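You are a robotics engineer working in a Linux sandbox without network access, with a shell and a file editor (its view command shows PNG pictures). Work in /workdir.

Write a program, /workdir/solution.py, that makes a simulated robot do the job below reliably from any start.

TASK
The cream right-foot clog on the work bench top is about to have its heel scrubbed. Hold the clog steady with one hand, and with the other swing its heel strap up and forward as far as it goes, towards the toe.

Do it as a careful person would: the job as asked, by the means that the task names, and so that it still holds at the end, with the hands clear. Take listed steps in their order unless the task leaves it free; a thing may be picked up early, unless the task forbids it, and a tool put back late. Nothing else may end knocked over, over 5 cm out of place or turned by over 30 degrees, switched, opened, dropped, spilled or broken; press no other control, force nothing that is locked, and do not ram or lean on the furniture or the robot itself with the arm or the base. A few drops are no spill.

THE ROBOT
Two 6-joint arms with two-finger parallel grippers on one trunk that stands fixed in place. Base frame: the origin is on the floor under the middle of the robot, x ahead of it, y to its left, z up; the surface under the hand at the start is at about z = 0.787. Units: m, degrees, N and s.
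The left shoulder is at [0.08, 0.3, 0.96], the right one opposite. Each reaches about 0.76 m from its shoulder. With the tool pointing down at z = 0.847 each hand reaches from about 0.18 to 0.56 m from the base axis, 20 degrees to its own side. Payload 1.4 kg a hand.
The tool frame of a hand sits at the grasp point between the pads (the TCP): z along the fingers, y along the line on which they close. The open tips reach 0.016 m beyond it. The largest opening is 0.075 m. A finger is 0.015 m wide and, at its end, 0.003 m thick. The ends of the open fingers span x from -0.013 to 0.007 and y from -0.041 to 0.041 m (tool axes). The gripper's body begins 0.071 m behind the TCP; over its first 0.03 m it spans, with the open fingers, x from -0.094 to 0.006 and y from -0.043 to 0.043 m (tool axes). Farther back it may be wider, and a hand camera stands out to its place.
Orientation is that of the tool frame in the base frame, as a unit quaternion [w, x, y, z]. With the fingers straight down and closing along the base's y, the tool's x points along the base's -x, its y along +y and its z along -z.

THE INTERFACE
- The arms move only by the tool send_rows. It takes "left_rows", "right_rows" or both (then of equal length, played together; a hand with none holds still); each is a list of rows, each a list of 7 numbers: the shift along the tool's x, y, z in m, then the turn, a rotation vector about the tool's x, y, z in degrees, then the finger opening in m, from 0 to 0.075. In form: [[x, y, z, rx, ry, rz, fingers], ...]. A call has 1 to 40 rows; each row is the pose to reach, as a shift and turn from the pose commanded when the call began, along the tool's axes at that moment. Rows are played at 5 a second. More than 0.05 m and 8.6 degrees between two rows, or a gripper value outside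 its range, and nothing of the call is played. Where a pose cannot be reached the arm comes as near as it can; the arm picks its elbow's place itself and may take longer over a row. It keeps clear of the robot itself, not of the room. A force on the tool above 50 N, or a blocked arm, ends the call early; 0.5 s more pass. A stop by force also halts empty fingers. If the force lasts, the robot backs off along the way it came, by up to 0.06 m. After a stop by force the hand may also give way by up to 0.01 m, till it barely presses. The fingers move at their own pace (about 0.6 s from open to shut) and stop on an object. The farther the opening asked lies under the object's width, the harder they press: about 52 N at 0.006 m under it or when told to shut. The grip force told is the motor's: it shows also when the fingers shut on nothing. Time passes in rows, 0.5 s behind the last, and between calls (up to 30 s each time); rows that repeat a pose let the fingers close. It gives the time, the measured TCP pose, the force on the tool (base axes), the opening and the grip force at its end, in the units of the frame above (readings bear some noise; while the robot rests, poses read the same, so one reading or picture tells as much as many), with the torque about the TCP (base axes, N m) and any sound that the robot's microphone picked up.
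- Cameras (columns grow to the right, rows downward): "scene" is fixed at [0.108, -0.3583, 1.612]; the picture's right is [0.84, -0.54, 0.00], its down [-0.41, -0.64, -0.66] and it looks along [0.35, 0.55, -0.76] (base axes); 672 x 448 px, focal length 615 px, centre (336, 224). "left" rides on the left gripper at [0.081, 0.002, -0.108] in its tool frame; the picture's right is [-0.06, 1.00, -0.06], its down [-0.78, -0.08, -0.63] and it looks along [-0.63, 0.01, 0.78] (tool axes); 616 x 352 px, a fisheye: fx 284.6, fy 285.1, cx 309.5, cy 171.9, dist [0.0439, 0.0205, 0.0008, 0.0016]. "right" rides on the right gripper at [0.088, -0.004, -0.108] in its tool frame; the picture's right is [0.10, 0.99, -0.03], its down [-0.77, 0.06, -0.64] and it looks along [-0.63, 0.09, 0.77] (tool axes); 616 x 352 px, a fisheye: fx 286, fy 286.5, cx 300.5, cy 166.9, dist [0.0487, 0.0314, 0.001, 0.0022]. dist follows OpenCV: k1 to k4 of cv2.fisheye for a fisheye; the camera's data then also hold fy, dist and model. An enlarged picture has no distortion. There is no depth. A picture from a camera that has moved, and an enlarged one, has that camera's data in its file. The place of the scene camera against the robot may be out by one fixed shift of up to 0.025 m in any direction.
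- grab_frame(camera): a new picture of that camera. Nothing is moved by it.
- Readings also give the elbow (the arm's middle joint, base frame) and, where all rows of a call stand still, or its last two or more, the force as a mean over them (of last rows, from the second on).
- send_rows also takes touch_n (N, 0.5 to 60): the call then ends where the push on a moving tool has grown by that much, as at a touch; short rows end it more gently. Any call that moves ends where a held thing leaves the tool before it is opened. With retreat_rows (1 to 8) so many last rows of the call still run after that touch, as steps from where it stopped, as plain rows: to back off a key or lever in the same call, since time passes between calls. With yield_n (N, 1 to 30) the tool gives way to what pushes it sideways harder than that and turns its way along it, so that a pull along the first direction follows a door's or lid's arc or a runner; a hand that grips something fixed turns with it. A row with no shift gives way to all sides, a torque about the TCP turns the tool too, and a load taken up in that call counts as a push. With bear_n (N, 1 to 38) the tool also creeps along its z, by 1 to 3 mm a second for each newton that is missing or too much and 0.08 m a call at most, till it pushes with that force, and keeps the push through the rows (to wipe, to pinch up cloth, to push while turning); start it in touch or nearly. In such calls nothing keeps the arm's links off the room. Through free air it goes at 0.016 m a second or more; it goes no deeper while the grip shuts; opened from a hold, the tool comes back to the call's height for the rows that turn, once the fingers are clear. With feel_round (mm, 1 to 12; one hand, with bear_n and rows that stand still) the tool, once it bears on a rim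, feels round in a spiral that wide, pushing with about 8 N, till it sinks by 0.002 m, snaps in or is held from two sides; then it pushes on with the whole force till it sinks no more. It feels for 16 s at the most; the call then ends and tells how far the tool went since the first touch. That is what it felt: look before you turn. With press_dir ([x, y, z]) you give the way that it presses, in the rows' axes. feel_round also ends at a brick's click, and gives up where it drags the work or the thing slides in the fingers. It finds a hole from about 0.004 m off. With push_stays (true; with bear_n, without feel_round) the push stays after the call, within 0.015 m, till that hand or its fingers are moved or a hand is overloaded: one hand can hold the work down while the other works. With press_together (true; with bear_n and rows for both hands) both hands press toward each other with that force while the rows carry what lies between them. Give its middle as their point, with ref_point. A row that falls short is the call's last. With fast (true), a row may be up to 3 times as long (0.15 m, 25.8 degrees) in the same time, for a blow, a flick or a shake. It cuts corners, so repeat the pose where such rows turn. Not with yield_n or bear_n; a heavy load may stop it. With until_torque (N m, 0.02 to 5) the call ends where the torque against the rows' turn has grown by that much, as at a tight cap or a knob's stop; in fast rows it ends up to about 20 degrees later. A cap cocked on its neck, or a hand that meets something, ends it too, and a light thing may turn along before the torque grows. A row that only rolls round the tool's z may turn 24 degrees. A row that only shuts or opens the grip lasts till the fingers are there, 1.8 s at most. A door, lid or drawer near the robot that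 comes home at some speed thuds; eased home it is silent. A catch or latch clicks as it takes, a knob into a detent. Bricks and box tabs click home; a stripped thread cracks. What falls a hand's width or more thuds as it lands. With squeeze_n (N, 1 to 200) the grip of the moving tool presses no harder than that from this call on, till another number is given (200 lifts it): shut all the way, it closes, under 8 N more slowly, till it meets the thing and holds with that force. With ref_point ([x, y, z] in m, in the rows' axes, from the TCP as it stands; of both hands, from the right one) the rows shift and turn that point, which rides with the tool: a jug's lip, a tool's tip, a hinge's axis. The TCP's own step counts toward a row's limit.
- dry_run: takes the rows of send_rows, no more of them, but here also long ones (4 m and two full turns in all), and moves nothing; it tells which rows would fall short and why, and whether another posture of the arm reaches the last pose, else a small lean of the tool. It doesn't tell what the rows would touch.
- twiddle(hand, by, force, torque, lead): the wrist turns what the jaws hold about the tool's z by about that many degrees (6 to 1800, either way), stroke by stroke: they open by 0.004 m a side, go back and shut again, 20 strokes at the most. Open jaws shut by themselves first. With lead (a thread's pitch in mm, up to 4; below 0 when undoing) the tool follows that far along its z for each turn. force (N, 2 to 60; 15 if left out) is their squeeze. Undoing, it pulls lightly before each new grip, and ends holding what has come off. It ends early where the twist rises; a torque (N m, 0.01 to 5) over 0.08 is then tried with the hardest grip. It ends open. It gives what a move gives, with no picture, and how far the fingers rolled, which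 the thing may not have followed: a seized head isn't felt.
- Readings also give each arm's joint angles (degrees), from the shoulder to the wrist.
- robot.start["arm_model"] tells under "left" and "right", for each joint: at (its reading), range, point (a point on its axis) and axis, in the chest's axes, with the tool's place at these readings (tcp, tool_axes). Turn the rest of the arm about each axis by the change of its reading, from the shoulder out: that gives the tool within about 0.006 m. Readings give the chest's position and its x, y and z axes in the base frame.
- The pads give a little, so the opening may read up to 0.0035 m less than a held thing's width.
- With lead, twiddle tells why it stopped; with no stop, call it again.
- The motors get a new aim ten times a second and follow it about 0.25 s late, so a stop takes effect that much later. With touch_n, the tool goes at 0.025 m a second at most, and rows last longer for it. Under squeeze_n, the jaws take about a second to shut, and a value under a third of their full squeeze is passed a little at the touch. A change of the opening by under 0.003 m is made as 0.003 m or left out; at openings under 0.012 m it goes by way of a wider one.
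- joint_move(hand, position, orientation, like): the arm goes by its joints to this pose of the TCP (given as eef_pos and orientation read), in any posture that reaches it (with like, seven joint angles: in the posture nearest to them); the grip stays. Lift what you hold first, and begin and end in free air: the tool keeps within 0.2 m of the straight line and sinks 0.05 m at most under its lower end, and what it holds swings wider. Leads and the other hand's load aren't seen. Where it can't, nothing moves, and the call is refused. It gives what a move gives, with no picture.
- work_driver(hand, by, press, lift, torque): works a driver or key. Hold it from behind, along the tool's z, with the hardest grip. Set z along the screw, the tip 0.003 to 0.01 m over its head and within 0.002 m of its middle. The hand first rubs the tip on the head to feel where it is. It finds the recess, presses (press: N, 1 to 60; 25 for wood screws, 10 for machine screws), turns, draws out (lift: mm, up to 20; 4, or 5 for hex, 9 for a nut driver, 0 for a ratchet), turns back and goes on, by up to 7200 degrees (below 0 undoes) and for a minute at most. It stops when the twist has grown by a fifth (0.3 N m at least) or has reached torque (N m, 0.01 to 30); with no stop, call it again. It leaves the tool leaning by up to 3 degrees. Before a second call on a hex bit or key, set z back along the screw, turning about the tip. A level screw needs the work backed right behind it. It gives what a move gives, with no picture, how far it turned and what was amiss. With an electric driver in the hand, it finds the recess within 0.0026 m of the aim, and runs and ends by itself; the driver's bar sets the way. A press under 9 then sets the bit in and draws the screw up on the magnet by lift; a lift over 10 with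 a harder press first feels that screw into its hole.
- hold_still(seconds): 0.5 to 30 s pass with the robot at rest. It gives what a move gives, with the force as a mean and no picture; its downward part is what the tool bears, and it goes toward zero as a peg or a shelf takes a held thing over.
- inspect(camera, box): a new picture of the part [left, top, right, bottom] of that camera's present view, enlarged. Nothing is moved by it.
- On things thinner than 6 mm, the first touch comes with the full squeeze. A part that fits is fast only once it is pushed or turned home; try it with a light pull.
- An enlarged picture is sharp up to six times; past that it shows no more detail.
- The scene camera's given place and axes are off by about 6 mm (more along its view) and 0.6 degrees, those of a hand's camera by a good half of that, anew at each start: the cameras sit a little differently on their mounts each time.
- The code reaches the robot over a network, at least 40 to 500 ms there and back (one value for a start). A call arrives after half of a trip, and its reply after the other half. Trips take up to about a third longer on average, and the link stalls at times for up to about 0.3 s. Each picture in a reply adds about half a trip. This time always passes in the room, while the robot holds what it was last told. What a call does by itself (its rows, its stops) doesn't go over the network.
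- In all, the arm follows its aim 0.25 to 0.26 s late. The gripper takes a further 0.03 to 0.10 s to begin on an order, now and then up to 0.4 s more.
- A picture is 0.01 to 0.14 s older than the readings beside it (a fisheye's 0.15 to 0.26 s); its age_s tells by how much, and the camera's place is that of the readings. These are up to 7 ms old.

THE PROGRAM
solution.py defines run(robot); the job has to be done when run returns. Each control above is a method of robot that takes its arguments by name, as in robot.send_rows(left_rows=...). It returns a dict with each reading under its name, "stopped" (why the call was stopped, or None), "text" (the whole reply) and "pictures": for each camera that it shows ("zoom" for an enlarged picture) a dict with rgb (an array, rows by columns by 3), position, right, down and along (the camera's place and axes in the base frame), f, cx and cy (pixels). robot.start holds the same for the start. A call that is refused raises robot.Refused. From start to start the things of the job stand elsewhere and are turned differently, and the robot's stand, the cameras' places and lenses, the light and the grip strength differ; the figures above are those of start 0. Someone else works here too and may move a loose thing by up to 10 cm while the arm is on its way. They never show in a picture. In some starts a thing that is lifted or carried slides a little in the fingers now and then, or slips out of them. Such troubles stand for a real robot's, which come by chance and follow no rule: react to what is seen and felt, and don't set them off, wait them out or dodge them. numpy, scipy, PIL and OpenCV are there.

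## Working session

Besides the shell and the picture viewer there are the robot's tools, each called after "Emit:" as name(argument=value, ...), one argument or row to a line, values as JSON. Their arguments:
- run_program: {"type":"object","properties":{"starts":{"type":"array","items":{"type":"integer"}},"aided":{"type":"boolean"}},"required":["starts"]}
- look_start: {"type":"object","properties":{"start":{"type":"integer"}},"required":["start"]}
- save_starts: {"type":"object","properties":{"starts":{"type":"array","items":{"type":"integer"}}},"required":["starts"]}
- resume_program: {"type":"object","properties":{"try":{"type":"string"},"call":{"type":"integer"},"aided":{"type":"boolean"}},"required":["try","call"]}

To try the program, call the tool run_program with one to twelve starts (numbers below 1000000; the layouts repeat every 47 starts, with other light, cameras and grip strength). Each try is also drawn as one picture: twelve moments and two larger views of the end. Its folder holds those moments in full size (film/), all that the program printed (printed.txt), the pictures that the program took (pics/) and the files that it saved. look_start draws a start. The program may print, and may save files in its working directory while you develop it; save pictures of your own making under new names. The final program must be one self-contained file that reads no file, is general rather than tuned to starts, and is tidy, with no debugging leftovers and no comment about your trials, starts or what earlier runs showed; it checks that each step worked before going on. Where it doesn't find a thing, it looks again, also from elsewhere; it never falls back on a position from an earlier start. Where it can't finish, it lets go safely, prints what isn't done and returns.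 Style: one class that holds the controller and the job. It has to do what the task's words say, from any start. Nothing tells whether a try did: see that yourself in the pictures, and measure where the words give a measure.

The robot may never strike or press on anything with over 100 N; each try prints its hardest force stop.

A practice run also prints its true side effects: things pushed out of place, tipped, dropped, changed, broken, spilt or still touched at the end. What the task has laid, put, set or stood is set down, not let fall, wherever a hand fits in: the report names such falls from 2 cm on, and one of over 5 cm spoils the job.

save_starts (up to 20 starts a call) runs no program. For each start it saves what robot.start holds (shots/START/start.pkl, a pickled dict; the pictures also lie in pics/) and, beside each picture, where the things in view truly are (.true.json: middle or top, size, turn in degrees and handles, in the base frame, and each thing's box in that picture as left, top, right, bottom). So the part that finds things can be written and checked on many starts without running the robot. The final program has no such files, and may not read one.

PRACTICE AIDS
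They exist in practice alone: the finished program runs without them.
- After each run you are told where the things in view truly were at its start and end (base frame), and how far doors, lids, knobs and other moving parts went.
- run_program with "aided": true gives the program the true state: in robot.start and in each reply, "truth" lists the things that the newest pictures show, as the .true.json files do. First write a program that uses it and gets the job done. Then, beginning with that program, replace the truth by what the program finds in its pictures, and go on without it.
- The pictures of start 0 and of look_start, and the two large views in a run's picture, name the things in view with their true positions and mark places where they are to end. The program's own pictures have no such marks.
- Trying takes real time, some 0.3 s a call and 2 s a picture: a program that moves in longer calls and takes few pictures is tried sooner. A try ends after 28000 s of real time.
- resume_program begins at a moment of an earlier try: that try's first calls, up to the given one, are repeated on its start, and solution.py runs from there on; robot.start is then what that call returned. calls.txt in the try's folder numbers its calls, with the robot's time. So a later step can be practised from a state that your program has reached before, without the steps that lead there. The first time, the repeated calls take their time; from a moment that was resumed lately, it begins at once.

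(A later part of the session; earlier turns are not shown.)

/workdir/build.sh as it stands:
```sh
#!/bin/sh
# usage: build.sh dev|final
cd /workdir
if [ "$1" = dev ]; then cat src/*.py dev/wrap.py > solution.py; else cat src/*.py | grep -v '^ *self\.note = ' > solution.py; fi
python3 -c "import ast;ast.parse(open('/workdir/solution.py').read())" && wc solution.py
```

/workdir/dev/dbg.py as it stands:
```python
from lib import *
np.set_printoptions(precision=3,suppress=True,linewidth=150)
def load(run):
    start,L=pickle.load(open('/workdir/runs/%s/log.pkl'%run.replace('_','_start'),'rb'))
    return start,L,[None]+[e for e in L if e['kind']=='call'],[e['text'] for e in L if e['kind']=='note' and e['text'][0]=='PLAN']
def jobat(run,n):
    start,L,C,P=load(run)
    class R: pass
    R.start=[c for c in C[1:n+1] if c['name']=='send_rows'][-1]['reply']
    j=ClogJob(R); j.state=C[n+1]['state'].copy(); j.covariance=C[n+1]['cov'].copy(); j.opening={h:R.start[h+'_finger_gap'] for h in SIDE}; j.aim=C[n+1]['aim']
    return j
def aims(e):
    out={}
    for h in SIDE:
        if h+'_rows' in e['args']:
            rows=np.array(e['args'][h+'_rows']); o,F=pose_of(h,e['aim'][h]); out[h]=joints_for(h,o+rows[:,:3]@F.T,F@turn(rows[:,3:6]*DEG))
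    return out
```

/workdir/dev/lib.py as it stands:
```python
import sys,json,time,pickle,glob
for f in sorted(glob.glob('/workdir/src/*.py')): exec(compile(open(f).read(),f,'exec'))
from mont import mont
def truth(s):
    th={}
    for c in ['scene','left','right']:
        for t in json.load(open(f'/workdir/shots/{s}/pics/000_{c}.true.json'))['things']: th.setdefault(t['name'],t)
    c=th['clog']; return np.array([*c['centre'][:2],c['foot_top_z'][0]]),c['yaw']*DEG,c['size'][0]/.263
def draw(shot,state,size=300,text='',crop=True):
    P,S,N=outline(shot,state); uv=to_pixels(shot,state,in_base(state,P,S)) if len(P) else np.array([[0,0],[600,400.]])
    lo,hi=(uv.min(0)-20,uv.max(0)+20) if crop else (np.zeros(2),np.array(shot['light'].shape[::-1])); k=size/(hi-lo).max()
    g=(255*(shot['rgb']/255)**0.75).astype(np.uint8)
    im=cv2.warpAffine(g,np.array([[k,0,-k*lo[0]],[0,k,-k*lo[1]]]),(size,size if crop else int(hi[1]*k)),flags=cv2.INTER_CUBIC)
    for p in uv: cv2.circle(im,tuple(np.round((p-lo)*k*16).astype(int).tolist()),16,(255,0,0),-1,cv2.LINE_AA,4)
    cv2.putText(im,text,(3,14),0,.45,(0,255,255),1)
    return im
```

Emit:
run_program(
  starts=[3001,3002,3003,3004,3005,3006,3007,3008,3009,3010,3011,3012],
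)

```text
start 3001: the program ran to its end; ended at 309 s after 156 calls; force stops 0; side effects: none; picture: runs/046_start3001/film.png
truly, at the start (base frame, m): clog middle [0.563, 0.044, 0.785], turned 164.0 degrees; right heel strap middle [0.638, 0.025, 0.811], turned to 22.0 degrees (shut 8.0, open 135.0)
truly, at the end (base frame, m): clog middle [0.593, 0.12, 0.785], turned 156.0 degrees; right heel strap middle [0.578, 0.129, 0.83], turned to 135.0 degrees (shut 8.0, open 135.0)
truly, parts that move: right heel strap turns from 8 (shut) to 135 (open) degrees: 22 at the start, 21.9 to 135 on the way, 135 at the end; brush drawer slides from 0 (shut) to 331 (open) mm: 0 at the start, 0 to 0 on the way, 0 at the end; polish drawer slides from 0 (shut) to 331 (open) mm: 0 at the start, 0 to 0 on the way, 0 at the end; flip lid turns from 0 (shut) to 175 (open) degrees: 172 at the start, 172 to 172 on the way, 172 at the end
Setback: the clog isn't seen where it was
The heel strap is right forward.

start 3002: the program ran to its end; ended at 145 s after 90 calls; force stops 0; side effects: none; picture: runs/046_start3002/film.png
truly, at the start (base frame, m): clog middle [0.401, 0.07, 0.85], turned -57.0 degrees; right heel strap middle [0.353, 0.138, 0.878], turned to 22.0 degrees (shut 8.0, open 135.0); brush drawer middle [0.519, 0.352, 0.679], slid to 0.0536 (shut 0.0, open 0.358)
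truly, at the end (base frame, m): clog middle [0.4, 0.07, 0.85], turned -56.0 degrees; right heel strap middle [0.409, 0.053, 0.899], turned to 135.0 degrees (shut 8.0, open 135.0)
truly, parts that move: right heel strap turns from 8 (shut) to 135 (open) degrees: 22 at the start, 19 to 135 on the way, 135 at the end; brush drawer slides from 0 (shut) to 358 (open) mm: 53.6 at the start, 53.6 to 53.6 on the way, 53.6 at the end; polish drawer slides from 0 (shut) to 358 (open) mm: 0 at the start, 0 to 0 on the way, 0 at the end
The heel strap is right forward.

start 3003: the program ran to its end; ended at 120 s after 74 calls; force stops 0; side effects: none; picture: runs/046_start3003/film.png
truly, at the start (base frame, m): clog middle [0.694, -0.008, 0.769], turned 37.0 degrees; right heel strap middle [0.63, -0.059, 0.797], turned to 22.0 degrees (shut 8.0, open 135.0)
truly, at the end (base frame, m): clog middle [0.697, -0.008, 0.769], turned 37.0 degrees; right heel strap middle [0.713, 0.001, 0.817], turned to 135.0 degrees (shut 8.0, open 135.0)
truly, parts that move: right heel strap turns from 8 (shut) to 135 (open) degrees: 22 at the start, 22 to 135 on the way, 135 at the end; polish drawer slides from 0 (shut) to 355 (open) mm: 0 at the start, 0 to 0 on the way, 0 at the end
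The heel strap is right forward.

start 3004: the program ran to its end; ended at 163 s after 106 calls; force stops 0; side effects: none; picture: runs/046_start3004/film.png
truly, at the start (base frame, m): clog middle [0.535, -0.163, 0.769], turned 43.0 degrees; right heel strap middle [0.481, -0.217, 0.795], turned to 22.0 degrees (shut 8.0, open 135.0)
truly, at the end (base frame, m): clog middle [0.575, -0.233, 0.769], turned 31.0 degrees; right heel strap middle [0.591, -0.226, 0.814], turned to 135.0 degrees (shut 8.0, open 135.0)
truly, parts that move: right heel strap turns from 8 (shut) to 135 (open) degrees: 22 at the start, 22 to 135 on the way, 135 at the end; polish drawer slides from 0 (shut) to 327 (open) mm: 0 at the start, 0 to 0 on the way, 0 at the end
Setback: the clog isn't seen where it was
The heel strap is right forward.

start 3005: the program ran to its end; ended at 190 s after 107 calls; force stops 0; side effects: none; picture: runs/046_start3005/film.png
truly, at the start (base frame, m): clog middle [0.394, -0.154, 0.758], turned -75.0 degrees; right heel strap middle [0.373, -0.081, 0.784], turned to 22.0 degrees (shut 8.0, open 135.0)
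truly, at the end (base frame, m): clog middle [0.426, -0.221, 0.758], turned -76.0 degrees; right heel strap middle [0.428, -0.238, 0.803], turned to 135.0 degrees (shut 8.0, open 135.0)
truly, parts that move: right heel strap turns from 8 (shut) to 135 (open) degrees: 22 at the start, 22 to 135 on the way, 135 at the end; polish drawer slides from 0 (shut) to 327 (open) mm: 0 at the start, 0 to 0 on the way, 0 at the end
Setback: the clog isn't seen where it was
Setback: out of reach, approached as far as the arm can: row 1 (row 1: the arm can't take that pose from this posture; short by 0.0 m and 4.0 degrees)
The heel strap is right forward.

start 3006: the program ran to its end; ended at 163 s after 95 calls; force stops 0; side effects: none; picture: runs/046_start3006/film.png
truly, at the start (base frame, m): clog middle [0.556, -0.146, 0.731], turned -109.0 degrees; right heel strap middle [0.579, -0.073, 0.757], turned to 22.0 degrees (shut 8.0, open 135.0); polish drawer middle [0.52, -0.177, 0.581], slid to 0.0 (shut 0.0, open 0.329)
truly, at the end (base frame, m): clog middle [0.557, -0.145, 0.731], turned -108.0 degrees; right heel strap middle [0.55, -0.161, 0.776], turned to 135.0 degrees (shut 8.0, open 135.0)
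truly, parts that move: right heel strap turns from 8 (shut) to 135 (open) degrees: 22 at the start, 21.9 to 135 on the way, 135 at the end; polish drawer slides from 0 (shut) to 329 (open) mm: 0 at the start, 0 to 0 on the way, 0 at the end
The heel strap is right forward.

start 3007: the program ran to its end; ended at 252 s after 136 calls; force stops 0; side effects: none; picture: runs/046_start3007/film.png
truly, at the start (base frame, m): clog middle [0.43, -0.062, 0.846], turned -138.0 degrees; right heel strap middle [0.491, -0.005, 0.875], turned to 22.0 degrees (shut 8.0, open 135.0); brush drawer middle [0.506, 0.372, 0.676], slid to 0.0 (shut 0.0, open 0.358)
truly, at the end (base frame, m): clog middle [0.428, -0.06, 0.846], turned -137.0 degrees; right heel strap middle [0.413, -0.071, 0.896], turned to 135.0 degrees (shut 8.0, open 135.0)
truly, parts that move: right heel strap turns from 8 (shut) to 135 (open) degrees: 22 at the start, 21.7 to 135 on the way, 135 at the end; brush drawer slides from 0 (shut) to 358 (open) mm: 0 at the start, 0 to 0 on the way, 0 at the end; polish drawer slides from 0 (shut) to 358 (open) mm: 0 at the start, 0 to 0 on the way, 0 at the end
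Setback: out of reach, approached as far as the arm can: row 15 (row 15: the arm would meet the other arm; short by 0.026 m and 6.0 degrees)
Setback: out of reach, approached as far as the arm can: row 15 (row 15: the arm would meet the other arm; short by 0.011 m and 5.0 degrees)
The heel strap is right forward.

start 3008: the program ran to its end; ended at 155 s after 94 calls; force stops 0; side effects: none; picture: runs/046_start3008/film.png
truly, at the start (base frame, m): clog middle [0.5, 0.026, 0.836], turned -4.0 degrees; right heel strap middle [0.417, 0.029, 0.865], turned to 22.0 degrees (shut 8.0, open 135.0); shoe brush middle [0.815, -0.256, 0.799], turned 31.0 degrees
truly, at the end (base frame, m): clog middle [0.501, 0.024, 0.836], turned -6.0 degrees; right heel strap middle [0.519, 0.02, 0.886], turned to 135.0 degrees (shut 8.0, open 135.0)
truly, parts that move: right heel strap turns from 8 (shut) to 135 (open) degrees: 22 at the start, 22 to 135 on the way, 135 at the end
The heel strap is right forward.

start 3009: the program ran to its end; ended at 689 s after 257 calls; force stops 0; side effects: none; picture: runs/046_start3009/film.png
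truly, at the start (base frame, m): clog middle [0.756, -0.116, 0.778], turned -71.0 degrees; right heel strap middle [0.73, -0.047, 0.803], turned to 22.0 degrees (shut 8.0, open 135.0)
truly, at the end (base frame, m): clog middle [0.768, -0.092, 0.778], turned -62.0 degrees; right heel strap middle [0.774, -0.108, 0.822], turned to 135.0 degrees (shut 8.0, open 135.0)
truly, parts that move: right heel strap turns from 8 (shut) to 135 (open) degrees: 22 at the start, 22 to 135 on the way, 135 at the end; polish drawer slides from 0 (shut) to 318 (open) mm: 0 at the start, 0 to 0 on the way, 0 at the end; brush drawer slides from 0 (shut) to 318 (open) mm: 0 at the start, 0 to 0 on the way, 0 at the end; flip lid turns from 0 (shut) to 175 (open) degrees: 172 at the start, 172 to 172 on the way, 172 at the end
Setback: stopped in row 25 (right hand): the arm was blocked (hand on something outside); the commanded pose is now the measured one
Setback: stopped in row 28 (right hand): the arm was blocked; the commanded pose is now the measured one
Setback: stopped in row 24 (right hand): the arm was blocked (hand on something outside); the commanded pose is now the measured one
Setback: the clog isn't seen where it was
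Setback: stopped in row 36 (left hand): the arm was blocked (arm near the other arm); the commanded pose is now the measured one
Setback: stopped in row 27 (right hand): the arm was blocked; the commanded pose is now the measured one
The heel strap is right forward.

start 3010: the program ran to its end; ended at 171 s after 109 calls; force stops 0; side effects: none; picture: runs/046_start3010/film.png
truly, at the start (base frame, m): clog middle [0.5, 0.025, 0.873], turned 151.0 degrees; right heel strap middle [0.573, -0.014, 0.902], turned to 22.0 degrees (shut 8.0, open 135.0); brush drawer middle [0.572, 0.314, 0.698], slid to 0.0669 (shut 0.0, open 0.358); polish drawer middle [0.578, -0.272, 0.698], slid to 0.0 (shut 0.0, open 0.358)
truly, at the end (base frame, m): clog middle [0.501, 0.029, 0.873], turned 148.0 degrees; right heel strap middle [0.486, 0.041, 0.923], turned to 135.0 degrees (shut 8.0, open 135.0)
truly, parts that move: right heel strap turns from 8 (shut) to 135 (open) degrees: 22 at the start, 22 to 135 on the way, 135 at the end; brush drawer slides from 0 (shut) to 358 (open) mm: 66.9 at the start, 66.9 to 66.9 on the way, 66.9 at the end; polish drawer slides from 0 (shut) to 358 (open) mm: 0 at the start, 0 to 0 on the way, 0 at the end
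The heel strap is right forward.

start 3011: the program ran to its end; ended at 193 s after 111 calls; force stops 0; side effects: none; picture: runs/046_start3011/film.png
truly, at the start (base frame, m): clog middle [0.456, -0.203, 0.67], turned 100.0 degrees; right heel strap middle [0.471, -0.275, 0.695], turned to 22.0 degrees (shut 8.0, open 135.0)
truly, at the end (base frame, m): clog middle [0.462, -0.204, 0.67], turned 100.0 degrees; right heel strap middle [0.461, -0.187, 0.714], turned to 135.0 degrees (shut 8.0, open 135.0)
truly, parts that move: right heel strap turns from 8 (shut) to 135 (open) degrees: 22 at the start, 20.9 to 135 on the way, 135 at the end; polish drawer slides from 0 (shut) to 314 (open) mm: 0 at the start, 0 to 0 on the way, 0 at the end
The heel strap is right forward.

start 3012: the program ran to its end; ended at 169 s after 96 calls; force stops 0; side effects: none; picture: runs/046_start3012/film.png
truly, at the start (base frame, m): clog middle [0.407, -0.185, 0.753], turned -27.0 degrees; right heel strap middle [0.332, -0.15, 0.781], turned to 22.0 degrees (shut 8.0, open 135.0); polish drawer middle [0.496, -0.301, 0.595], slid to 0.0 (shut 0.0, open 0.358)
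truly, at the end (base frame, m): clog middle [0.408, -0.187, 0.753], turned -25.0 degrees; right heel strap middle [0.424, -0.197, 0.802], turned to 135.0 degrees (shut 8.0, open 135.0)
truly, parts that move: right heel strap turns from 8 (shut) to 135 (open) degrees: 22 at the start, 22 to 135 on the way, 135 at the end; polish drawer slides from 0 (shut) to 358 (open) mm: 0 at the start, 0 to 0 on the way, 0 at the end
The heel strap is right forward.
```

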